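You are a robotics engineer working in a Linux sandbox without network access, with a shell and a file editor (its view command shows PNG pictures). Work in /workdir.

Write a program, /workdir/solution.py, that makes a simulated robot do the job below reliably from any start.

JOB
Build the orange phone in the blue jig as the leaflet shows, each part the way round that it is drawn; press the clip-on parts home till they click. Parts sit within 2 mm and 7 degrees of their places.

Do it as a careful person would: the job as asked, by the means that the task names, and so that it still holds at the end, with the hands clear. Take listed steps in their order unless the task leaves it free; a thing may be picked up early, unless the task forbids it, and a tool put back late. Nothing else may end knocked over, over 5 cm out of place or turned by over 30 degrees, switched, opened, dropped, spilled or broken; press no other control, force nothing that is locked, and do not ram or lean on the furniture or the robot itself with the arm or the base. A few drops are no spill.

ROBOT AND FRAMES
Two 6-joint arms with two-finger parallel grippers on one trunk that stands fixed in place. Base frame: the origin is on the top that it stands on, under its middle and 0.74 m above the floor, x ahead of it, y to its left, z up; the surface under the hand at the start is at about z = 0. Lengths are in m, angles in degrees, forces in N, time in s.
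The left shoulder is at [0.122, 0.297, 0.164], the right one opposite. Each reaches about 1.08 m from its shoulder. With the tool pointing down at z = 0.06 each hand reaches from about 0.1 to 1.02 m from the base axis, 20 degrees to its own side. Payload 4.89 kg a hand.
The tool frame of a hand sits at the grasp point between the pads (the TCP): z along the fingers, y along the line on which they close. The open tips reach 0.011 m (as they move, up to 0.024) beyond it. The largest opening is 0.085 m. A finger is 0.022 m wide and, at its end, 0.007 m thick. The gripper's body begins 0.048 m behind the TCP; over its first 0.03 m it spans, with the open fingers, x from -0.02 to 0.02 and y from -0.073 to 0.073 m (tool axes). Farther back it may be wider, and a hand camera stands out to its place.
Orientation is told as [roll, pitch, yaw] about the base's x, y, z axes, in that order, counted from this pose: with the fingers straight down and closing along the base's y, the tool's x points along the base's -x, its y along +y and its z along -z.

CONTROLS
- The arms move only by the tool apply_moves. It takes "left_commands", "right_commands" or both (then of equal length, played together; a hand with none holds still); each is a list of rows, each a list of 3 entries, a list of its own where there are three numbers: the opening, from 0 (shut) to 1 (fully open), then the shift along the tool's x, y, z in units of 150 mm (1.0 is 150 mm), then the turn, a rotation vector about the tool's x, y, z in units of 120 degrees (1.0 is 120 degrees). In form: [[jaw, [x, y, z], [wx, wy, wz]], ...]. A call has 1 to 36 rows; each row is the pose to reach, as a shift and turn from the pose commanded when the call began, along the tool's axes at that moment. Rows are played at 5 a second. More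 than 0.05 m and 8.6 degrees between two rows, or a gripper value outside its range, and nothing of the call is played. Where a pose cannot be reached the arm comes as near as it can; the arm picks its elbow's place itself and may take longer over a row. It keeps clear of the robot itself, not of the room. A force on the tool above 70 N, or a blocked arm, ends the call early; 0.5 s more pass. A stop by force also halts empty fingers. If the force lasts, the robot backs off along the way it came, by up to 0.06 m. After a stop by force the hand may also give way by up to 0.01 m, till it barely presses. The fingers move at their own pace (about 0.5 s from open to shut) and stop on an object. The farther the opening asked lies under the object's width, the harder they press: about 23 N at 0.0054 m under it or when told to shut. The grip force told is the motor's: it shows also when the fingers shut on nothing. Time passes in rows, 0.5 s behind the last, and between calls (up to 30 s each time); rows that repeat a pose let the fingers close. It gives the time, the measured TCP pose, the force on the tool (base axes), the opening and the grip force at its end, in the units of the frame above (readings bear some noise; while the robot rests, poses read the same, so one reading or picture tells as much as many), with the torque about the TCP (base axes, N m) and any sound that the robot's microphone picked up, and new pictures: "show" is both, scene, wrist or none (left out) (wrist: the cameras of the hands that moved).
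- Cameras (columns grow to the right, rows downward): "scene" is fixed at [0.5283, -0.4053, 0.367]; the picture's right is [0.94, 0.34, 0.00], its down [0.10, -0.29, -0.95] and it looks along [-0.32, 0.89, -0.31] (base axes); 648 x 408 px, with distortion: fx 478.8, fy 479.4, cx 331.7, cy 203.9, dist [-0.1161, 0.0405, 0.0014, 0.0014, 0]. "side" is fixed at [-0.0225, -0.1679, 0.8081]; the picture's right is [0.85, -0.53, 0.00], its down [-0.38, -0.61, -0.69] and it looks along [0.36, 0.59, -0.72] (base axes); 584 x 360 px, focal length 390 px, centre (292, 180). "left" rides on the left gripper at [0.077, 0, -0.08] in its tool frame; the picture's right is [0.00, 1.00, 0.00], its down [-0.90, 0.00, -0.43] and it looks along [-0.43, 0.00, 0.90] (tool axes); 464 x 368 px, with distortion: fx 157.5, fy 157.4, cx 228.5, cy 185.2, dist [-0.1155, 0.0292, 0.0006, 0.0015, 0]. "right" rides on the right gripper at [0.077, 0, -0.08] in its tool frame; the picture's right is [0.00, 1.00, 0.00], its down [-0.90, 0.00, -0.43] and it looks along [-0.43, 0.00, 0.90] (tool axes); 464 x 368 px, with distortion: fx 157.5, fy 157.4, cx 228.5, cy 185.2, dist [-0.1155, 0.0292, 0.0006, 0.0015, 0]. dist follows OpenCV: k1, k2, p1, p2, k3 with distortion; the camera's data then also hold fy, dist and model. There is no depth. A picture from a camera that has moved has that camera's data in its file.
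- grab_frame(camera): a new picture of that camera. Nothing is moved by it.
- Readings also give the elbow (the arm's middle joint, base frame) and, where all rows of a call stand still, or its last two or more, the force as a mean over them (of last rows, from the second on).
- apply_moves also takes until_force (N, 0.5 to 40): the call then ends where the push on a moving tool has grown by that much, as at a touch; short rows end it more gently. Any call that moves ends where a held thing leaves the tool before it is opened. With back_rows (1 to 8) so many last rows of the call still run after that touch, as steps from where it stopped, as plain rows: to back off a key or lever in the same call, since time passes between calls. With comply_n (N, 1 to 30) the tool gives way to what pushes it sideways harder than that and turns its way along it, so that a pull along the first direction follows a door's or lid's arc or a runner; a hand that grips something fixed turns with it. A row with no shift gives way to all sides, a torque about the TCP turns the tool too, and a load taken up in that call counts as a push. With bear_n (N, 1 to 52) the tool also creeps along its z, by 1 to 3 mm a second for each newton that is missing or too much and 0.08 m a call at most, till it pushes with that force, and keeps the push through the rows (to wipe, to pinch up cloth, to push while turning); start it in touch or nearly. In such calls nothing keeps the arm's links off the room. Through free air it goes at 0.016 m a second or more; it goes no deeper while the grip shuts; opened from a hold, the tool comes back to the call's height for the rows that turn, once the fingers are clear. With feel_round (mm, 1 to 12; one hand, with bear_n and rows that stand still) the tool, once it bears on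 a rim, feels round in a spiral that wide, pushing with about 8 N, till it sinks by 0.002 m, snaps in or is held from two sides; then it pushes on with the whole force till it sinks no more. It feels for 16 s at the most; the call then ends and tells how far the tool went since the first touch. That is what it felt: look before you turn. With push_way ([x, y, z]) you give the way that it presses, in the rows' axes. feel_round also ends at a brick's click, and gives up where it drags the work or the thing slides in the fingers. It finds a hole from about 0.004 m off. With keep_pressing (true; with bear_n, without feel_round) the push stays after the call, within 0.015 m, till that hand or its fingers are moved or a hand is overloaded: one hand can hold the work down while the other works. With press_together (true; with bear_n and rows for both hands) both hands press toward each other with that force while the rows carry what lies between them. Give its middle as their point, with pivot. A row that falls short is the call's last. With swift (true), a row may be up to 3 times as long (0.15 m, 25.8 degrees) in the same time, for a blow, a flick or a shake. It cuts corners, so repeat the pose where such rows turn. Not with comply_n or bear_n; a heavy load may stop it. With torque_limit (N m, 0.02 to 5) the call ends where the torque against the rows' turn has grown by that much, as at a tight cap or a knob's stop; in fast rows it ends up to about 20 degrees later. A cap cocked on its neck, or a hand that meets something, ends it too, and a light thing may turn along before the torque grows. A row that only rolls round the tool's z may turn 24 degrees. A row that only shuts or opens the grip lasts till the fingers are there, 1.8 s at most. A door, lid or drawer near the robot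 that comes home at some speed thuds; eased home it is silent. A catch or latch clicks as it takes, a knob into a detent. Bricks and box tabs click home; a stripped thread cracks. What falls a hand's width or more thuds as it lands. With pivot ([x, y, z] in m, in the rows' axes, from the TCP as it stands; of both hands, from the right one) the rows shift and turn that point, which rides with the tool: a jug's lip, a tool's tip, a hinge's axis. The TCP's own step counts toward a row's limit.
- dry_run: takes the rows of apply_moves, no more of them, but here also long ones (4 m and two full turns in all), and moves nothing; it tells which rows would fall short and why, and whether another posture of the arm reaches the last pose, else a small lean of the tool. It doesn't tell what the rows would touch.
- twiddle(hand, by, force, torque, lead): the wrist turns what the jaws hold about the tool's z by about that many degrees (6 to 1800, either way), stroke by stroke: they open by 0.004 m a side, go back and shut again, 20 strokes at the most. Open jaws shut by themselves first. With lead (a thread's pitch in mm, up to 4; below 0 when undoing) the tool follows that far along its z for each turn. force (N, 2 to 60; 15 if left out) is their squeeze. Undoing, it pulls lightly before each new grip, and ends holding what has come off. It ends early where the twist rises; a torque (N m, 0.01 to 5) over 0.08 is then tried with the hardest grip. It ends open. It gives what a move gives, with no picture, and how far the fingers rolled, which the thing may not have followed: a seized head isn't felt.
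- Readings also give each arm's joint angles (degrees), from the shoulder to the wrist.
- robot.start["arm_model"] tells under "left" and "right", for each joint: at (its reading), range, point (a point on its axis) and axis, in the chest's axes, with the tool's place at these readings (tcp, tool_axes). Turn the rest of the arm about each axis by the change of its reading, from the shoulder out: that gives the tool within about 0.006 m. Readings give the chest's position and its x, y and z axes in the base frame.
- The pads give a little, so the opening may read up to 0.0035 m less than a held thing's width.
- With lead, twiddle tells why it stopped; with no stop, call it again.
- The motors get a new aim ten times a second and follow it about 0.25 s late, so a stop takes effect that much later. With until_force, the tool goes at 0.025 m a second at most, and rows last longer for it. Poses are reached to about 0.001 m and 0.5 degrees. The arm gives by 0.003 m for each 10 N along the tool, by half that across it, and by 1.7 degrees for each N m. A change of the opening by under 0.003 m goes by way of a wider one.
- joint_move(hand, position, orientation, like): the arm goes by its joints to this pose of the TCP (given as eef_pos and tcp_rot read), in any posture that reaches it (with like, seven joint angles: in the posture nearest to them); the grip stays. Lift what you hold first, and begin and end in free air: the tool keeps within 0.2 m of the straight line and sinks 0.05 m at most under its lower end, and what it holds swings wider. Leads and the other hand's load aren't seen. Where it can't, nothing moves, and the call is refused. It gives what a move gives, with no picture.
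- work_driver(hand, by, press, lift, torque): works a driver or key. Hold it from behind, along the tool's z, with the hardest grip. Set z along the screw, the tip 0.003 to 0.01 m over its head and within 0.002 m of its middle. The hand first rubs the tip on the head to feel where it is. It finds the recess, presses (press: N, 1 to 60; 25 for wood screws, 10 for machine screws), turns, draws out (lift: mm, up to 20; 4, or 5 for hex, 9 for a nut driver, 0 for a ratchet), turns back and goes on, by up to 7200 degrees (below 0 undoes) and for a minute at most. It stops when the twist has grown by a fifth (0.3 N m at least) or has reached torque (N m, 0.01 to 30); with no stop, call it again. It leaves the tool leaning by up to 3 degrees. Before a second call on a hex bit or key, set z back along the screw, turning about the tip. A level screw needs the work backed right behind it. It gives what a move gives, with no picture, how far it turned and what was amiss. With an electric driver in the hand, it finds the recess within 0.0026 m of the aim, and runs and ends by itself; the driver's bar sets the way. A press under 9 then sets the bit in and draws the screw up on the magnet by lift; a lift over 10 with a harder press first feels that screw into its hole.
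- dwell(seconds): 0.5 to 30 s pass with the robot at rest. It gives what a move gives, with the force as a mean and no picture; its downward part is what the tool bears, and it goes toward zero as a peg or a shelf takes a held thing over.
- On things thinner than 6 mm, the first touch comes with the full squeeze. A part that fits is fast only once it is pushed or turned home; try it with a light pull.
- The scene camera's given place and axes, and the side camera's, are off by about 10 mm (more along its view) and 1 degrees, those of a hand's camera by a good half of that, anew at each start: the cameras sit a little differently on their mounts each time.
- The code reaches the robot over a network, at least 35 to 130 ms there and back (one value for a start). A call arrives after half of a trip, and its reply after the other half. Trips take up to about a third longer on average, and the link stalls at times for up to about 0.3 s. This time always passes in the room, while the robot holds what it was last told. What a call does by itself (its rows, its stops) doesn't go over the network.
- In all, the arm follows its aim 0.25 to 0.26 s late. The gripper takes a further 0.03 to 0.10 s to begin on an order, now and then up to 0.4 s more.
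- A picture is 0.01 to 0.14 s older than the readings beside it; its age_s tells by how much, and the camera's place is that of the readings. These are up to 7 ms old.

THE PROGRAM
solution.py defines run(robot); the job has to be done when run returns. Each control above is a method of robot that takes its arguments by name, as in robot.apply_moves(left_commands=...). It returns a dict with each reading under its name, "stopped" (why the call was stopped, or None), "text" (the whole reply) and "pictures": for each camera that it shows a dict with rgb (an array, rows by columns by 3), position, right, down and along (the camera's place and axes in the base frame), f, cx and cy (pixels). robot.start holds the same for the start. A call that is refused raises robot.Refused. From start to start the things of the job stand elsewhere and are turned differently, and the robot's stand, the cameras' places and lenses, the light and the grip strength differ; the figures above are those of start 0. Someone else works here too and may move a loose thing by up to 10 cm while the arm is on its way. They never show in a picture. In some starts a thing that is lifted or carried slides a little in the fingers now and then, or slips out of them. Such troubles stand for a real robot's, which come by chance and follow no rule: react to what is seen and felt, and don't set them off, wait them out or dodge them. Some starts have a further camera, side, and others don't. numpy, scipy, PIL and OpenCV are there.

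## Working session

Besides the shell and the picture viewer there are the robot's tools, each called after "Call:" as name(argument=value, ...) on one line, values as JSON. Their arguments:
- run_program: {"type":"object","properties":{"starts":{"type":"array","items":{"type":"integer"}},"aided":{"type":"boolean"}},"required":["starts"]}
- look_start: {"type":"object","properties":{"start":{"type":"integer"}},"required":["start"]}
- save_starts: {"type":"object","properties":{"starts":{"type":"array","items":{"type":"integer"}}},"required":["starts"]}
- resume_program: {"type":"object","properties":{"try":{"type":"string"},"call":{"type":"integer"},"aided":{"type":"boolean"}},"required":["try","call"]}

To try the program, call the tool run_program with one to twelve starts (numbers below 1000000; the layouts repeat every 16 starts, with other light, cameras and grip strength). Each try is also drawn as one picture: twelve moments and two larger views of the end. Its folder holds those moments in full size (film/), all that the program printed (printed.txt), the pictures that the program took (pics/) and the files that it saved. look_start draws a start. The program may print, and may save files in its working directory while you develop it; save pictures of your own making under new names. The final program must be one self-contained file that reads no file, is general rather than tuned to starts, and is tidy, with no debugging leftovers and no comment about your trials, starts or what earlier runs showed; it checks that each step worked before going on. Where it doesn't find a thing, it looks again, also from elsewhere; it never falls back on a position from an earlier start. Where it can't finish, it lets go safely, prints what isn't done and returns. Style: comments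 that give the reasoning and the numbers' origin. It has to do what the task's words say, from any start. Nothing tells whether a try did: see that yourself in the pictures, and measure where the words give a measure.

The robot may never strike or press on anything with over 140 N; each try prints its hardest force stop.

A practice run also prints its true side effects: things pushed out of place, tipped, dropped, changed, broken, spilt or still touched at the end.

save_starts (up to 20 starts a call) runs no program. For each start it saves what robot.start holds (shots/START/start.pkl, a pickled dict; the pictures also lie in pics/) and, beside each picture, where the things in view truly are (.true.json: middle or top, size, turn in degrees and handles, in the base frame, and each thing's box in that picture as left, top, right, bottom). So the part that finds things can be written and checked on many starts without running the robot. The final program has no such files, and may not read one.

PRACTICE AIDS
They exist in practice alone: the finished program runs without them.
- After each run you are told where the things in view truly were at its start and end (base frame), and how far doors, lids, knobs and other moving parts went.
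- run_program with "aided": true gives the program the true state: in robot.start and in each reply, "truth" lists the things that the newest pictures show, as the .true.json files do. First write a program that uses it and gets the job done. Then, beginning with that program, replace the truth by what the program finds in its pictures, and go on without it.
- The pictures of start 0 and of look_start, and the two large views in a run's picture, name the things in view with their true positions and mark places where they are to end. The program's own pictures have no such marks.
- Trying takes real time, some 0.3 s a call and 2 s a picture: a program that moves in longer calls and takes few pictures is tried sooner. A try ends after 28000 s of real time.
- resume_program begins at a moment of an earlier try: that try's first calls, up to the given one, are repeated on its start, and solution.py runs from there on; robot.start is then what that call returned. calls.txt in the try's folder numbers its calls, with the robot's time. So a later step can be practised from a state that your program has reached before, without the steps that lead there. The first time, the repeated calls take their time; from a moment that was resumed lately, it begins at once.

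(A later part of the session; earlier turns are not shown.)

```bash
cd /workdir; cat src/40_kin.py src/50_rig.py
```

```text
# ----------------------------------------------------------------------------------------------
# The arms' geometry, and paths that keep them clear of the room and of each other
# ----------------------------------------------------------------------------------------------
# Link sizes are those of robot.start["arm_model"]; the right arm mirrors the left one in y.
SHOULDER = np.array([0.06, 0.42, 0.164])
UPPER_ARM, FOREARM, WRIST_LINK, TOOL_LENGTH = 0.425, 0.392, 0.100, 0.242
UPPER_OFFSET, FOREARM_OFFSET, TOOL_OFFSET = 0.138, 0.007, 0.134
SIDE = {"left": 1.0, "right": -1.0}
OTHER = {"left": "right", "right": "left"}
DOWN = np.diag([-1.0, 1.0, -1.0])                 # the tool's axes at roll = pitch = yaw = 0
CAMERA_ON_TOOL = np.array([0.077, 0.0, -0.08])
MARGIN = 0.008                                    # least gap between the arm's hull and anything else
SHY = 0.016                                       # the robot itself refuses to come nearer to its own body

# Balls (x, y, z, radius; tool axes) that cover gripper, linkage, camera and the box behind it.
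GRIPPER_BALLS = np.array([
    [0, 0, -0.135, 0.042], [0, 0, -0.10, 0.042], [0, 0, -0.065, 0.033],
    [0, 0.04, -0.08, 0.027], [0, -0.04, -0.08, 0.027],
    [0.08, 0, -0.092, 0.022], [0.055, 0, -0.105, 0.015], [-0.052, 0, -0.095, 0.025]])


def chain(points, radius, count):
    """Balls along the straight line between two points."""
    a, b = np.array(points, float)
    return [[*(a + t * (b - a)), radius] for t in np.linspace(0, 1, count)]


# The mast between the arms as the fixed cameras show it: foot, plate, leaning pole and head.
MAST_BALLS = np.array(
    chain([(0, 0, 0.02), (0, 0, 0.06)], 0.055, 2) + chain([(-0.10, 0, 0.095), (0.072, 0, 0.095)], 0.028, 8)
    + chain([(0, 0, 0.11), (-0.16, 0, 0.75)], 0.024, 22) + chain([(-0.16, 0, 0.78), (-0.16, 0, 0.9)], 0.025, 4)
    + chain([(-0.13, -0.11, 0.9), (-0.13, 0.11, 0.9)], 0.06, 5))


def tool_frame(p, yaw, lean=(0, 0, 0)):
    """The tool at p pointing down with this yaw, then leaned by a rotation vector in its own axes."""
    return Frame(p, turn_z(yaw) @ DOWN @ turn_by(lean))


def posture(side, tools, opening=0.085):
    """Inverse kinematics of one arm, elbow up, for a list of tool frames.

    Returns the balls that cover the arm (poses x balls x 4), how many degrees are left to the
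    nearest joint limit (below 0: out of reach), and heading and roll of the first and last joint.
    """
    mirror = np.array([1.0, SIDE[side], 1.0])
    p = np.array([t.p for t in tools]) * mirror
    R = np.array([t.R for t in tools]) * mirror[:, None] * mirror
    axis = R[:, :, 2]
    wrist = p - TOOL_LENGTH * axis
    out = wrist[:, :2] - SHOULDER[:2]
    distance = np.linalg.norm(out, axis=1)
    heading = np.arctan2(out[:, 1], out[:, 0]) + np.arcsin(np.minimum(1, TOOL_OFFSET / distance))
    ahead = np.stack([np.cos(heading), np.sin(heading), 0 * heading], 1)
    outward = np.stack([-np.sin(heading), np.cos(heading), 0 * heading], 1)
    link = unit(np.cross(axis, outward))
    hub = wrist - WRIST_LINK * link
    reach, rise = np.sum((hub - SHOULDER) * ahead, 1), hub[:, 2] - SHOULDER[2]
    cosine = (reach ** 2 + rise ** 2 - UPPER_ARM ** 2 - FOREARM ** 2) / (2 * UPPER_ARM * FOREARM)
    bend = np.arccos(np.clip(cosine, -1, 1))
    lift = np.arctan2(reach, rise) - np.arctan2(FOREARM * np.sin(bend), UPPER_ARM + FOREARM * np.cos(bend))
    roll = np.degrees(np.arctan2(np.sum(axis * np.cross(link, R[:, :, 0]), 1), -np.sum(link * R[:, :, 0], 1)))
    # Bent by under 12 degrees the elbow is too near to stretched; past 159 the wrist nears the upper arm.
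    slack = np.min([np.degrees(bend) - 12, 158.5 - np.degrees(bend), 174 - abs(roll),
                    165 - abs(np.degrees(heading)), 1000 * (distance - TOOL_OFFSET - 0.02)], 0)

    elbow = SHOULDER + UPPER_ARM * (np.sin(lift)[:, None] * ahead + np.cos(lift)[:, None] * [0, 0, 1])
    shoulder = SHOULDER + 0 * p
    fore = hub + (TOOL_OFFSET - FOREARM_OFFSET) * outward
    tubes = [(shoulder - [0, 0, 0.13], shoulder + [0, 0, 0.01], 0.068, 3),
             (shoulder - 0.07 * outward, shoulder - 0.158 * outward, 0.062, 3),
             (shoulder - UPPER_OFFSET * outward, elbow - UPPER_OFFSET * outward, 0.054, 11),
             (elbow - 0.158 * outward, elbow, 0.062, 4),
             (elbow - FOREARM_OFFSET * outward, fore, 0.044, 11),
             (fore + 0.02 * outward, hub, 0.044, 5),
             (hub - 0.02 * link, wrist, 0.044, 4),
             (wrist - 0.02 * axis, wrist + 0.08 * axis, 0.044, 4)]
    balls = [np.c_[a + t * (b - a), np.full(len(p), r)] for a, b, r, n in tubes for t in np.linspace(0, 1, n)]
    # The linkage spans 0.073 m a side when open and about 0.055 m when shut.
    finger, knuckle = opening / 2 + 0.005, 0.033 + 0.2 * opening
    fingers = [[0, s * y, z, r] for s in (1, -1)
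               for y, z, r in ((finger, 0.005, 0.013), (finger + 0.006, -0.022, 0.018), (knuckle, -0.052, 0.023))]
    for ball in np.vstack([GRIPPER_BALLS, fingers]):
        balls.append(np.c_[p + R @ ball[:3], np.full(len(p), ball[3])])
    return np.stack(balls, 1) * [*mirror, 1], slack, np.degrees(heading), roll


OWN_TRUNK, OWN_HAND = slice(0, 17), slice(37, None)     # balls of base to upper arm; of wrist and hand


def ball_gap(a, b):
    """Least gap between two sets of balls, for each pose of the first."""
    gaps = np.linalg.norm(a[..., :, None, :3] - b[..., None, :, :3], axis=-1)
    return (gaps - a[..., :, None, 3] - b[..., None, :, 3]).min((-1, -2))


class Room:
    """What stands in the arms' way: convex solids, each a list of planes (outward normal, offset)."""

    def __init__(self):
        self.solids = {}

    def put(self, name, frame, planes):
        normals = unit(np.array([n for n, _ in planes], float)) @ frame.R.T
        points = frame([point for _, point in planes])
        self.solids[name] = (normals, np.sum(normals * points, 1))

    def hides(self, eye, point):
        """Whether a solid stands between the eye and the point, or round the point."""
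        ray = np.linspace(eye, point, 30)
        return any(np.all(ray @ normals.T < offsets - 0.01, 1).any() for normals, offsets in self.solids.values())

    def gap(self, balls):
        gap = np.minimum(ball_gap(balls[:, 3:], MAST_BALLS), ball_gap(balls[:, OWN_HAND], balls[:, OWN_TRUNK]) - SHY)
        moving = balls[:, 3:]
        for normals, offsets in self.solids.values():
            outside = (moving[..., :3] @ normals.T - offsets).max(-1) - moving[..., 3]
            gap = np.minimum(gap, outside.min(1))
        return gap


def lean_of(tool):
    """The tool's lean, as tool_frame takes it."""
    tilt = np.cross([0, 0, -1], tool.R[:, 2])
    return np.degrees(np.arcsin(np.linalg.norm(tilt))) * tool.R.T @ tilt / (np.linalg.norm(tilt) + 1e-12)


def blend(side, start, goal, swing):
    """Tool frames from start to goal, at most 0.01 m and 2 degrees apart.

    The tool goes straight, or with swing in an arc round the shoulder. It turns the way that keeps
    the last joint within its range.
    """
    _, _, heading, roll = posture(side, [start, goal])
    leans = [lean_of(start), lean_of(goal)]
    yaw = SIDE[side] * (heading + roll)
    yaw += wrap(np.array([yaw_of(t.R @ turn_by(-lean) @ DOWN) for t, lean in zip((start, goal), leans)]) - yaw)
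    centre = SHOULDER[:2] * [1, SIDE[side]]
    ends = [complex(*(t.p[:2] - centre)) for t in (start, goal)]
    sweep = np.angle(ends[1] / ends[0])
    length = np.linalg.norm(goal.p - start.p) + swing * 0.5 * abs(sweep) * max(map(abs, ends))
    turn = abs(yaw[1] - yaw[0]) + np.linalg.norm(leans[1] - leans[0])
    frames = []
    for t in np.linspace(0, 1, 2 + int(max(length / 0.01, turn / 2))):
        p = start.p + t * (goal.p - start.p)
        if swing:
            z = ends[0] * np.exp(1j * sweep * t) * (1 + t * (abs(ends[1] / ends[0]) - 1))
            p[:2] = centre + [z.real, z.imag]
        frames.append(tool_frame(p, yaw[0] + t * (yaw[1] - yaw[0]), leans[0] + t * (leans[1] - leans[0])))
    return frames


def polar_tool(side, heading, reach, z, roll=0.0):
    """The upright tool for a heading of the first joint, a reach along it and a roll of the last."""
    c, s = np.cos(np.radians(heading)), np.sin(np.radians(heading))
    x, y = SHOULDER[0] + reach * c + TOOL_OFFSET * s, SHOULDER[1] + reach * s - TOOL_OFFSET * c
    return tool_frame([x, SIDE[side] * y, z], SIDE[side] * (heading + roll))


def clearance(room, side, tools, opening, other=None):
    """For each tool frame the arm's least gap to the room and the other arm; -1 where out of reach."""
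    balls, slack, _, _ = posture(side, tools, opening)
    gap = room.gap(balls)
    if other is not None:
        gap = np.minimum(gap, ball_gap(balls[:, 3:], other) - SHY)
    return np.where(slack < 0, -1.0, gap)


def find_path(room, side, start, goal, opening, other):
    """A clear path as a list of tool frames, or None. It may be as tight as its own ends are."""
    ends = clearance(room, side, [start, goal], opening, other)
    if ends[1] < MARGIN / 2:
        return None

    def leg(a, b):
        for swing in (False, True):
            frames = blend(side, a, b, swing)
            checked = frames[::-2]
            # Away from its ends the path keeps 0.02 m, since the arm lags and cuts corners.
            needed = np.min([np.full(len(checked), 0.02)] + [
                gap - 0.002 + 0.1 * np.linalg.norm([f.p - end.p for f in checked], axis=1)
                for gap, end in zip(np.maximum(ends, -0.05), (start, goal))], 0)
            if np.all(clearance(room, side, checked, opening, other) >= needed):
                return frames
        return None

    direct = leg(start, goal)
    if direct:
        return direct
    _, _, heading, roll = posture(side, [start, goal])
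    low, lean = min(start.p[2], goal.p[2]), Frame(R=turn_by((lean_of(start) + lean_of(goal)) / 2))
    stops = [polar_tool(side, h, r, z, q) @ lean
             for h in np.linspace(heading.min() - 15, heading.max() + 15, 7) for r in (0.25, 0.35, 0.45, 0.55, 0.65)
             for z in (low, low + 0.1, 0.35, 0.5) for q in {roll[0], roll[1], roll.mean()}]
    stops += [end.shifted([dx, 0, dz]) for end in (start, goal) for dx in (0, -0.08) for dz in (0.05, 0.15, 0.3)]
    stops = [s for s, gap in zip(stops, clearance(room, side, stops, opening, other)) if gap > 0.02]
    stops.sort(key=lambda s: np.linalg.norm(s.p - start.p) + np.linalg.norm(s.p - goal.p))
    outward, inward = [], []
    for stop in stops[:80]:
        first, last = leg(start, stop), leg(stop, goal)
        if first and last:
            return first + last[1:]
        outward += [first] * bool(first)
        inward += [last] * bool(last)
    for first in outward[::max(1, len(outward) // 8)]:
        for last in inward[::max(1, len(inward) // 8)]:
            middle = leg(first[-1], last[0])
            if middle:
                return first + middle[1:] + last[1:]
    return None


# ----------------------------------------------------------------------------------------------
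# Moving the hands
# ----------------------------------------------------------------------------------------------
FULL_OPENING = 0.085
UP = np.array([0, 0, 1.0])
TRAVEL_HEIGHT = 0.08    # of the TCP: the tips and what hangs from them then clear the jig and the trays
BRISK, GENTLE = 0.2, 0.1    # m/s, with empty fingers and with a part in them
GIVE = 0.0003           # the arm gives by this many m for each N along the tool


class Hand:
    """One arm with its gripper and camera. Lengths are in m and in the base frame."""

    def __init__(self, rig, side):
        self.rig, self.side = rig, side
        self.mount = Mount()
        self.jaw = min(rig.reply[side + "_gripper_width"], FULL_OPENING)      # the opening asked for
        self.bias = np.zeros(3)
        self.aim = self.tool                                                  # the pose commanded
        self.sounds, self.speed = [], BRISK
        # The two arms' readings differ by about 1 mm, so each keeps its own measure of bench and phone.
        self.bench, self.phone = 0.0, None

    def reading(self, name):
        return self.rig.reply[f"{self.side}_{name}"]

    @property
    def other(self):
        return self.rig.hands[OTHER[self.side]]

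    @property
    def opening(self):
        return self.reading("gripper_width")

    @property
    def tool(self):
        turn = Rotation.from_euler("xyz", self.reading("tcp_rot"), degrees=True).as_matrix()
        return Frame(self.reading("eef_pos") + self.bias, turn @ DOWN)

    @property
    def force(self):
        return np.array(self.rig.reply.get(self.side + "_mean force", self.reading("force")))

    @property
    def clicked(self):
        """Whether a clip has snapped in, and not popped out again."""
        return [sound for sound in self.sounds if sound in ("snap", "pop")][-1:] == ["snap"]

    @property
    def balls(self):
        return posture(self.side, [self.tool], self.opening)[0][0]

    def take_in(self, picture):
        """The view of a picture taken at rest. Parts are measured by the camera's stated place, so the
        TCP reading, which is up to some mm off that, is shifted to agree with it."""
        view = View(picture, self.mount, self.side, self.opening)
        miss = view.tool.p - self.tool.p
        miss *= 1.0 if np.linalg.norm(miss) > 0.6 * MM else 0.5
        self.bias, self.aim = self.bias + miss, self.aim.shifted(miss)
        return view

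    def look(self):
        self.hold(show="wrist")
        return self.take_in(self.rig.reply["pictures"][self.side])

    def play(self, steps, **options):
        """One call of apply_moves; steps are frames relative to the pose commanded at its start."""
        rows = [[self.jaw / FULL_OPENING, np.round(s.p / 0.15, 7).tolist(), np.round(turn_of(s.R) / 120, 7).tolist()]
                for s in steps]
        self.rig.reply = self.rig.robot.apply_moves(**{self.side + "_commands": rows}, **options)
        for line in self.rig.reply["text"].splitlines():
            self.sounds += line.replace(",", " ").split()[1:] if line.startswith("heard:") else []
        return self.rig.reply["stopped"]

    def hold(self, rows=1, **options):
        return self.play([Frame()] * rows, **options)

    def rows(self, tools, **options):
        """Moves through these tool frames. The arm stops up to 1 mm from what is commanded, anew at each
        move, so the commanded pose is kept track of and only drawn slowly toward the readings."""
        back = self.aim.inverse()
        stopped = self.play([back @ tool for tool in tools], **options)
        miss = offset(self.tool, tools[-1])
        lost = stopped or np.linalg.norm(miss[:3]) > 1.8 * MM or np.linalg.norm(miss[3:]) > 0.015
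        self.aim = self.tool if lost else nudged(tools[-1], 0.3 * miss)
        return stopped

    def settle(self, goal, within, turn=0.35):
        """Asks for a pose again and again until the arm happens to stop near enough to it.

        within: mm along the pads, across them and in height; turn: degrees.
        """
        axes = np.array([np.cross(goal.R[:, 1], UP), goal.R[:, 1], UP])
        for attempt in range(60):
            miss, slack = offset(self.tool, goal), 1 + attempt / 25
            square = np.degrees(np.abs(miss[3:]).max()) <= turn * slack
            if square and np.all(np.abs(axes @ miss[:3]) <= np.multiply(within, MM * slack)):
                return
            if self.force[2] > 6 or self.rows([Frame(goal.p, self.aim.R if square else goal.R)]):
                break
        raise Trouble(f"the {self.side} hand does not come to rest at {goal.p.round(3)}")

    def bear(self, force, rows):
        """Creeps straight down until it pushes with this force. Rows that stand still keep it on its line."""
        stopped = self.hold(rows, bear_n=force, push_way=(-self.aim.R[2]).tolist())
        self.aim = self.tool.shifted([0, 0, -self.force[2] * GIVE])
        return stopped

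    def lower(self, goal):
        """The last stretch down to a tool frame, slowly and ready to stop at a touch."""
        if self.rows([goal.shifted(0.005 * UP), goal], until_force=5):
            raise Trouble(f"the {self.side} hand met something {(self.tool.p - goal.p)[2] / MM:.0f} mm too early")

    def rise(self, height, way=UP):
        start = self.aim
        return self.rows([start.shifted(part * height * way) for part in (0.15, 0.5, 1)])

    def follow(self, path):
        """Runs along a path from blend or find_path, easing in and out."""
        tools, last = [], path[0]
        for index, tool in enumerate(path[1:], 1):
            # Path frames are 0.01 m and 2 degrees apart; rows may be 0.05 m and 8.6 degrees.
            limit = min(self.speed / 5, 0.015 * (1 + len(tools)), 0.01 + 0.005 * (len(path) - index))
            if (index == len(path) - 1 or np.linalg.norm(path[index + 1].p - last.p) > limit
                    or np.linalg.norm(turn_of(last.R.T @ path[index + 1].R)) > 7.2):
                tools.append(tool)
                last = tool
        while tools:
            chunk, tools = tools[:22], tools[22:]
            stopped = self.rows(chunk)
            if stopped:
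                raise Trouble(f"the {self.side} arm was stopped on its way: {stopped}")
            miss = self.tool.inverse() @ chunk[-1]
            if np.linalg.norm(miss.p) > 0.008 or np.linalg.norm(turn_of(miss.R)) > 1.3:
                raise Trouble(f"the {self.side} arm fell short of {chunk[-1].p.round(3)}")

    def room_for(self, tools, opening=None):
        """For each tool frame the gap to the room and to the other arm's base, which cannot make way."""
        opening = max(self.opening, self.jaw) if opening is None else opening
        return clearance(self.rig.room, self.side, tools, opening, self.other.balls[:3])

    def path_to(self, goal):
        return find_path(self.rig.room, self.side, self.tool, goal, max(self.opening, self.jaw), self.other.balls)

    def go(self, goal, then=()):
        """Goes to a tool frame by a clear path. The other arm makes way for it, and for the frames to come."""
        opening = max(self.opening, self.jaw)
        wanted = [goal, *then]
        balls = posture(self.side, wanted, opening)[0]
        path = ball_gap(balls[:, 3:], self.other.balls).min() > SHY + MARGIN and self.path_to(goal)
        if not path:
            free_run = find_path(self.rig.room, self.side, self.tool, goal, opening, None)
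            if not free_run:
                raise Trouble(f"no clear way for the {self.side} arm to {goal.p.round(3)}")
            self.other.make_way(posture(self.side, wanted + free_run[::-4], opening)[0])
            path = self.path_to(goal)
            if not path:
                raise Trouble(f"the {self.other.side} arm cannot make way for the other")
        self.follow(path)

    def travel(self, goal, then=()):
        """Goes from one low place to another, by way of the travel height unless they are near each other."""
        start = self.tool
        if np.linalg.norm(goal.p - start.p) > 0.09 or np.linalg.norm(turn_of(start.R.T @ goal.R)) > 15:
            for end in (start, goal):
                if end.p[2] < TRAVEL_HEIGHT - 0.008:
                    self.go(end.shifted((TRAVEL_HEIGHT - end.p[2]) * UP), [goal, *then])
        self.go(goal, then)

    def vantages(self, point, distance, way=UP, yaw=None):
        """Tool frames from which the camera sees a point from about this way and distance: (cost, frame),
        cheapest first. The tool turns little, or to the yaw given."""
        start = (self.tool.yaw + 180) if yaw is None else yaw
        ways = [way, UP] + [turn_z(a) @ [np.sin(b), 0, np.cos(b)] for a in range(0, 360, 45) for b in (0.35, 0.65)]
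        camera, options = (STATED_CAMERA @ self.mount.error).p, []
        for turn in range(-180, 180, 30):
            for lean in (0, 20, -20):
                axes = tool_frame([0, 0, 0], start + turn, (0, lean, 0)).R
                for other in ways:
                    x, y, z = -other @ axes
                    tool = Frame(point + distance * other - axes @ camera, axes)
                    # The point must lie between the fingertips and the picture's edge.
                    if -0.5 < x / z < 0.25 and abs(y / z) < 0.7:
                        tool.p[2] = max(tool.p[2], TRAVEL_HEIGHT - 0.014)
                        cost = 6 * np.linalg.norm(other - way) + abs(lean) / 20 + abs(turn) / (90 if yaw is None else 30)
                        options.append((cost, tool))
        options.sort(key=lambda option: option[0])
        for first in range(0, len(options), 12):
            batch = options[first:first + 12]
            yield from (option for option, gap in zip(batch, self.room_for([tool for _, tool in batch])) if gap > MARGIN)

    def make_way(self, balls):
        """Parks this arm where it leaves most room for the other, whose balls over its coming poses are given."""
        roll = np.clip(posture(self.side, [self.tool])[3][0], -90, 90)
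        parks = [polar_tool(self.side, heading, reach, z, roll) for heading in range(-105, 106, 15)
                 for reach in (0.22, 0.32, 0.45) for z in (0.3, 0.45, 0.62)]
        parks = [p for p, gap in zip(parks, clearance(self.rig.room, self.side, parks, self.opening)) if gap > 0.025]
        gaps = np.array([ball_gap(balls[:, 3:], own).min() for own in posture(self.side, parks, self.opening)[0]])
        travel = np.linalg.norm([p.p - self.tool.p for p in parks], axis=1)
        for index in np.argsort(0.02 * travel - np.minimum(gaps, 0.12))[:12]:
            path = self.path_to(parks[index])
            if path:
                return self.follow(path)

    def set_jaw(self, opening):
        self.jaw = float(np.clip(opening, 0, FULL_OPENING))
        self.hold()


class Rig:
    """The robot, its latest reply and what is known of the room."""

    def __init__(self, robot):
        self.robot, self.reply, self.room = robot, robot.start, Room()
        self.hands = {side: Hand(self, side) for side in SIDE}



    def look_at(self, point, distance, way=UP, yaw=None, hands=None):
        """A view of a point, by the hand that gets the best one with the least ado; None if none can."""
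        offers = []
        for hand in hands or self.hands.values():
            for cost, tool in islice(hand.vantages(np.asarray(point), distance, way, yaw), 3):
                offers.append((cost + 2 * np.linalg.norm(tool.p - hand.tool.p), hand, tool))
        for _, hand, tool in sorted(offers, key=lambda offer: offer[0]):
            try:
                hand.travel(tool)
                return hand.look()
            except Trouble as trouble:
                print(f"  looking from elsewhere: {trouble}")
        return None
```

```bash
cd /workdir; cat src/60_grips.py src/70_find.py
```

```text
# ----------------------------------------------------------------------------------------------
# Where the fingers can go
# ----------------------------------------------------------------------------------------------
FINGER_HALF_WIDTH, FINGER_THICKNESS = 0.011, 0.007
LEANS = (0, 12, -12, 22, -22, 32, -32)      # leaning about the closing line keeps the wrist off bases and walls
DEPTHS = np.array([2.8, 3.6, 6]) * MM       # with under 2 mm of a side between them, the tips ride over its top


def nip_frame(point, closing, lean, opening):
    """The tool that closes along this direction (degrees), with the fingertips' lowest edge at the point.

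    Upright, that is the middle of their ends; leaned, it is their lower corner.
    """
    return tool_frame(point, closing - 90, (0, lean, 0)) @ Frame([FINGER_HALF_WIDTH * np.sign(lean), 0, -fingertip(opening)])


def finger_points(opening, play):
    """Points (tool axes) on the ends and narrow faces of the fingers, which may open by play a side."""
    edge = FINGER_HALF_WIDTH + 0.5 * MM
    outline = [(x, 0) for x in np.linspace(-edge, edge, 33)] + [(s * edge, z * MM) for s in BOTH for z in range(1, 12)]
    return np.array([[x, s * y, fingertip(opening) - z] for x, z in outline for s in BOTH
                     for y in opening / 2 + np.linspace(0, FINGER_THICKNESS + play, 12)])


class Relief:
    """Heights of the jig and of what is built in it, in the frame's axes."""

    STEP, SIZE = 0.25 * MM, np.array([900, 560])

    def __init__(self, parts):
        self.heights = np.full(self.SIZE, -JIG_PAD * MM, np.float32)
        placed = [(JIG, Frame([0, 0, -JIG_PAD * MM]))] + [(part.shape, part.place) for part in parts]
        for top in sorted((pose(top) for shape, pose in placed for top, _, _ in shape.solids), key=lambda ring: ring[0, 2]):
            cv2.fillConvexPoly(self.heights, self.cells(top)[:, ::-1], float(top[0, 2]))

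    def cells(self, points):
        return np.clip(points[:, :2] / self.STEP + self.SIZE / 2, 0, self.SIZE - 1).round().astype(np.int32)

    def headroom(self, points):
        return np.min(points[:, 2] - self.heights[tuple(self.cells(points).T)])


class Grip:
    """A way to hold a part: the tool in the part's axes, and how far above its seat (m) the part still
    is when the fingers meet walls or neighbours."""

    def __init__(self, part, relief, closing, lean, along, depth):
        self.width, self.closing, self.lean, self.depth = part.sides[closing // 90 % 2], closing, lean, depth
        # Along the tool's x: the finger's middle, or its low corner 2.5 mm past the part's middle.
        point = turn_z(closing + 90) @ [along - 2.5 * MM * np.sign(lean), 0, part.sides[2] - depth]
        self.tool = nip_frame(point, closing, lean, self.width)
        self.under = depth - part.sides[2]
        self.short = max(0.0, -relief.headroom((part.place @ self.tool)(finger_points(self.width, 1.5 * MM))))
        self.cost = (0.6 * self.short + 0.04 * abs(along) - min(depth, DEPTHS[1]) - 0.15 * depth) / MM
        self.cost += 0.04 * abs(lean) + 0.4 * bool(lean)


def grips(part, relief, room):
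    """For each direction and lean the best grip, if the tips may reach this far below the part's foot."""
    found, depths = [], set(np.minimum(DEPTHS, part.sides[2] + room))
    for closing in (0, 90, 180, 270):
        # The strip's two plugs lie at opposite ends of the pads, so it can only be held square.
        square = part.shape is LINK_STRIP
        if part.sides[closing // 90 % 2] < FULL_OPENING - 0.008:
            for lean in LEANS[:1] if square else LEANS:
                shifts = (0,) if square else (0, 1.5, -1.5) if lean else range(-8, 9)
                found.append(min((Grip(part, relief, closing, lean, along * MM, depth) for along in shifts for depth in depths),
                                 key=lambda grip: grip.cost))
    return found


def press_tools(part, spot, relief):
    """Tool frames (phone's axes) that put the shut fingertips on a spot of the seated part, clear of
    its neighbours, with a cost each."""
    points, found = finger_points(0.0, 0.5 * MM), []
    for closing in (0, 90, 180, 270):
        for lean in LEANS:
            options = []
            for x in (0,) if lean else (0, 4, -4, 8, -8):
                for y in (0, 2, -2, 4, -4):
                    tool = part.place @ nip_frame(spot + turn_z(closing + 90) @ [x * MM, y * MM, 0], closing, lean, 0.0)
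                    short = max(0.0, 0.8 * MM - relief.headroom(tool(points)))
                    options.append((3 * short / MM + 0.05 * np.hypot(x, 2 * y) + 0.02 * abs(lean) + 0.3 * bool(lean), tool))
            found.append(min(options, key=lambda option: option[0]))
    return found


# ----------------------------------------------------------------------------------------------
# Finding the jig and the parts
# ----------------------------------------------------------------------------------------------
CLOSE = 0.135                           # the nearest view that keeps the fingertips 0.04 m over the bench
PEDESTAL = 0.007
DOUBTFUL, SURE = 0.3, 0.62              # a look-alike explains up to half of a close view, the right part more
LEVELS = np.array([0, 6, 13]) * MM      # what parts lie on: the bench, a tray, a pedestal in a tray


def agreement(compared):
    return np.mean([c.explained for c in compared])


def measure(views, part, point, yaw, levels):
    """How well the views agree with a part, and its pose. The first view shows it at this point (on
    SEARCH_LEVEL) with about this yaw, and it lies near one of these levels."""
    shape, eye = part.shape, views[0].camera.p
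    free, long = "xyzZ" if part.symmetry else "xyz", shape.reach > 0.02
    tries = []
    for foot in levels:
        top = eye + (point - eye) * (eye[2] - foot - shape.level) / (eye[2] - point[2])
        for flip in (0, 180) if part.symmetry == 360 else (0,):
            guess = Frame(top - shape.level * UP, turn_z(yaw + flip))
            tries.append(fit(views, shape, guess, free, SOFTS if long else SOFTS[1:]))
    pose, compared = max(tries, key=lambda result: agreement(result[1]))
    if long:
        # A long part may lie with one end on the edge of a tray or of the jig.
        leaning, also = fit(views, shape, pose, "xyzXYZ")
        if leaning.tilt > 1.5 and agreement(also) > agreement(compared) + 0.02:
            pose, compared = leaning, also
    return agreement(compared), pose


def on_level(pose):
    return np.array([*pose.p[:2], SEARCH_LEVEL])


def covers(shape, centre, yaw, point):
    """Whether the point lies on a shape with this centre and yaw, or within 3 mm of it."""
    return np.all(np.abs((point - centre) @ turn_z(yaw))[:2] < np.abs(shape.points[:, :2]).max(0) + 3 * MM)


class Finder:
    """Knows the bench from the hand cameras' pictures."""

    def __init__(self, rig):
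        self.rig = rig
        self.overview = [hand.take_in(rig.reply["pictures"][side]) for side, hand in rig.hands.items()]
        self.side_wall, self.back_wall, self.leaflet = survey_room(rig.room, self.overview, 0.015)
        self.jig, self.leads, self.known, self.wanted = None, {}, {}, list(PARTS)

    def survey(self, spacing=0.19, shift=0.0):
        """Views of the whole bench, from the side wall to 1.1 m from it; beyond that lies another job."""
        columns = self.side_wall - np.arange(0.13 + shift, 1.1, spacing)
        rows = np.arange(0.15 + shift / 2, self.back_wall - 0.05, spacing)
        views = []
        for point in [np.array([x, y, 0]) for i, y in enumerate(columns) for x in rows[::(-1) ** i]]:
            x, y, _ = self.leaflet.inverse()(point)
            if x < 0 or abs(y) > 0.21:
                views.append(self.rig.look_at(point, 1.25 * spacing))
        return [view for view in views if view]

    def hits(self, views, shape, symmetry):
        """Where the views show something like the shape, the likeliest first: (score, point, yaw)."""
        found = []
        for view in views:
            for score, point, yaw in search(view, shape, symmetry, count=4):
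                # Slanted views show the sides too, which the search does not draw.
                score -= 0.15 * (np.linalg.norm((point - view.camera.p)[:2]) / view.camera.p[2]) ** 2
                if score > 0.1 and self.side_wall - point[1] < 1.15 and not self.rig.room.hides(view.camera.p, point):
                    found.append((score, point, yaw))
        found.sort(key=lambda hit: -hit[0])
        return [hit for i, hit in enumerate(found) if all(np.linalg.norm(hit[1] - other[1]) > 0.02 for other in found[:i])]

    def sort_out(self, views):
        """For each part still wanted, the places to look for it. A place goes first to the part most like it."""
        hits = [(hit, part) for part in self.wanted for hit in self.hits(views, part.shape, part.symmetry)
                if not covers(FRAME, self.jig.p, self.jig.yaw, hit[1])]
        taken, leads = {}, {part: [] for part in self.wanted}
        for (score, point, yaw), part in sorted(hits, key=lambda entry: -entry[0][0]):
            if part not in taken and not any(covers(other.shape, *place, point) for other, place in taken.items()):
                taken[part] = (point, yaw)
                leads[part].insert(0, (point, yaw))
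            elif score > 0.25:
                leads[part].append((point, yaw))
        return leads

    def start(self):
        """Finds the jig and measures the bench's height by a touch on its pad, then both cameras' mounts."""
        for shift in (0.0, 0.09):
            self.overview += self.survey(shift=shift)
            for _, point, _ in self.hits(self.overview, JIG, 360)[:2]:
                view = self.rig.look_at(point, 0.2)
                found = self.hits([view], JIG, 360) if view else []
                if found and self.take_jig(view, *found[0][1:]):
                    self.side_wall, self.back_wall, self.leaflet = survey_room(self.rig.room, self.overview, 0.006)
                    self.leads = self.sort_out(self.overview[2:])
                    return
        raise Trouble("the jig is not to be seen")

    def take_jig(self, view, point, yaw):
        """Whether the jig is here. Its red arrow tells the camera end; the mount may still be 0.01 m off."""
        ends = [Frame([*point[:2], 0.008], turn_z(yaw + turn)) for turn in (0, 180)]
        redness = [np.percentile(tint(view.plan(end @ Frame([-0.088, 0, 0]), (24, 24), MM)[0])[..., 0], 95) for end in ends]
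        print("  jig ends", np.round(redness, 2))
        if max(redness) < 0.2:
            return False
        self.jig = Frame([*point[:2], 0], ends[int(np.argmax(redness))].R)
        for hand in self.rig.hands.values():
            self.touch_pad(hand)
            self.jig = self.calibrate(hand)
            hand.phone = self.jig.shifted(JIG_PAD * MM * UP)
        return True

    def touch_pad(self, hand):
        hand.jaw = 0.0
        tools = [self.jig @ nip_frame([x, 0, JIG_PAD * MM + 0.008], closing, 0, 0.0) for x in (0, 0.04, -0.04) for closing in (0, 90, 180, 270)]
        tools = [tool for tool, gap in zip(tools, hand.room_for(tools)) if gap > MARGIN]
        if tools:
            tool = min(tools, key=lambda tool: abs(wrap(tool.yaw - hand.tool.yaw)))
            hand.travel(tool.shifted(0.02 * UP))
            hand.look()
            hand.go(tool)
            hand.bear(2, 20)
            hand.bear(3, 4)
            hand.bench = hand.tool.p[2] - fingertip(0) - JIG_PAD * MM
            print(f"  {hand.side} touch {hand.bench / MM:.2f} {hand.force}")
            hand.rise(0.02)

    def calibrate(self, hand):
        """Turning the hand between the views tells the camera's offset from the jig's."""
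        views = []
        for index, roll in enumerate((-150, -90, -30, 30, 90, 150)):
            yaw = SIDE[hand.side] * (posture(hand.side, [tool_frame(self.jig.p, 0)])[2][0] + roll)
            point = self.jig([(-0.04, 0.04, 0)[index % 3], 0, 0.01])
            view = self.rig.look_at(point, (0.15, 0.19)[index % 2], yaw=yaw, hands=[hand])
            views += [view] if view else []
        pose, explained = calibrate(views, JIG, Frame([*self.jig.p[:2], hand.bench], self.jig.R))
        hand.mount.known = True
        print(f"  {hand.side} mount", (hand.mount.error.p / MM).round(2), turn_of(hand.mount.error.R).round(2),
              (pose.p / MM).round(2), round(pose.yaw, 2), np.round(explained, 2))
        return pose

    def whereabouts(self, part, last_seen):
        """Places to look for a part, ever more widely: (point, yaw). Places known to hold another are left out."""
        def open_leads(leads):
            return (lead for lead in leads if not any(
                covers(other.shape, *self.known[other], lead[0]) for other in self.wanted if other is not part and other in self.known))

        leads = list(open_leads([lead for lead in (last_seen, self.known.get(part)) if lead] + self.leads[part][:4]))
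        yield from leads[:1]
        yield from open_leads(leads[1:2] if not last_seen else [])
        if leads:
            # It may have been moved by 0.1 m. The fingers hide one side, so the hand looks twice.
            first = self.rig.look_at(leads[0][0], 0.21)
            second = first and self.rig.look_at(leads[0][0], 0.21, yaw=first.tool.yaw, hands=[self.rig.hands[first.side]])
            yield from open_leads(self.sort_out([view for view in (first, second) if view])[part][:2])
        yield from open_leads(leads[1 if last_seen else 2:])
        for spacing, shift in ((0.19, 0.09), (0.14, 0.0)):
            self.leads = self.sort_out(self.survey(spacing, shift))
            yield from open_leads(self.leads[part][:4])

    def match(self, hand, views, part, point):
        """How well the part fits what two close views show near the point, and its pose there."""
        on_phone = covers(FRAME, self.jig.p, self.jig.yaw, point)
        levels = hand.phone.p[2] + part.place.p[2] + np.array([0, 3, 7]) * MM if on_phone else hand.bench + LEVELS
        on_jig, best = covers(JIG, self.jig.p, self.jig.yaw, point), (0.0, None)
        for pair in (views, views[::-1]):
            for score, found, yaw in search(pair[0], part.shape, part.symmetry, point, 1, on_jig):
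                if score > 0.22 and best[0] < SURE and not self.rig.room.hides(pair[0].camera.p, found):
                    best = max(best, measure(pair, part, found, yaw, levels), key=lambda result: result[0])
        return best

    def inspect(self, hand, part, point):
        """The part's pose and the view of it from above, if close views show it near this point."""
        distance = CLOSE + 0.4 * part.shape.reach
        above = self.rig.look_at(point, distance, hands=[hand])
        if not above:
            raise Trouble(f"the {hand.side} hand gets no view of {point.round(3)}")
        # A second view from 30 degrees to the side gives the height, and is free of the metals' glare.
        ray = unit(above.camera.p - point)
        aside = above.tool.R[:, 1] * (-1 if ray @ above.tool.R[:, 1] > 0 else 1)
        views = [above, self.rig.look_at(point, distance, unit(ray + 0.58 * aside), hands=[hand]) or above]
        agreed, pose = self.match(hand, views, part, point)
        print(f"  seen", pose and (pose.p / MM).round(1), pose and f"{pose.yaw:.1f} tilt {pose.tilt:.1f} agreed {agreed:.2f}")
        if agreed < DOUBTFUL:
            return None
        for other in self.wanted if agreed < SURE else []:
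            better, there = self.match(hand, views, other, on_level(pose)) if other is not part else (0, None)
            if better > agreed and covers(other.shape, there.p, there.yaw, pose.p):
                print(f"  that is the {other.name} {better:.2f}")
                self.known[other] = (on_level(there), there.yaw)
                return None
        return pose, above
```

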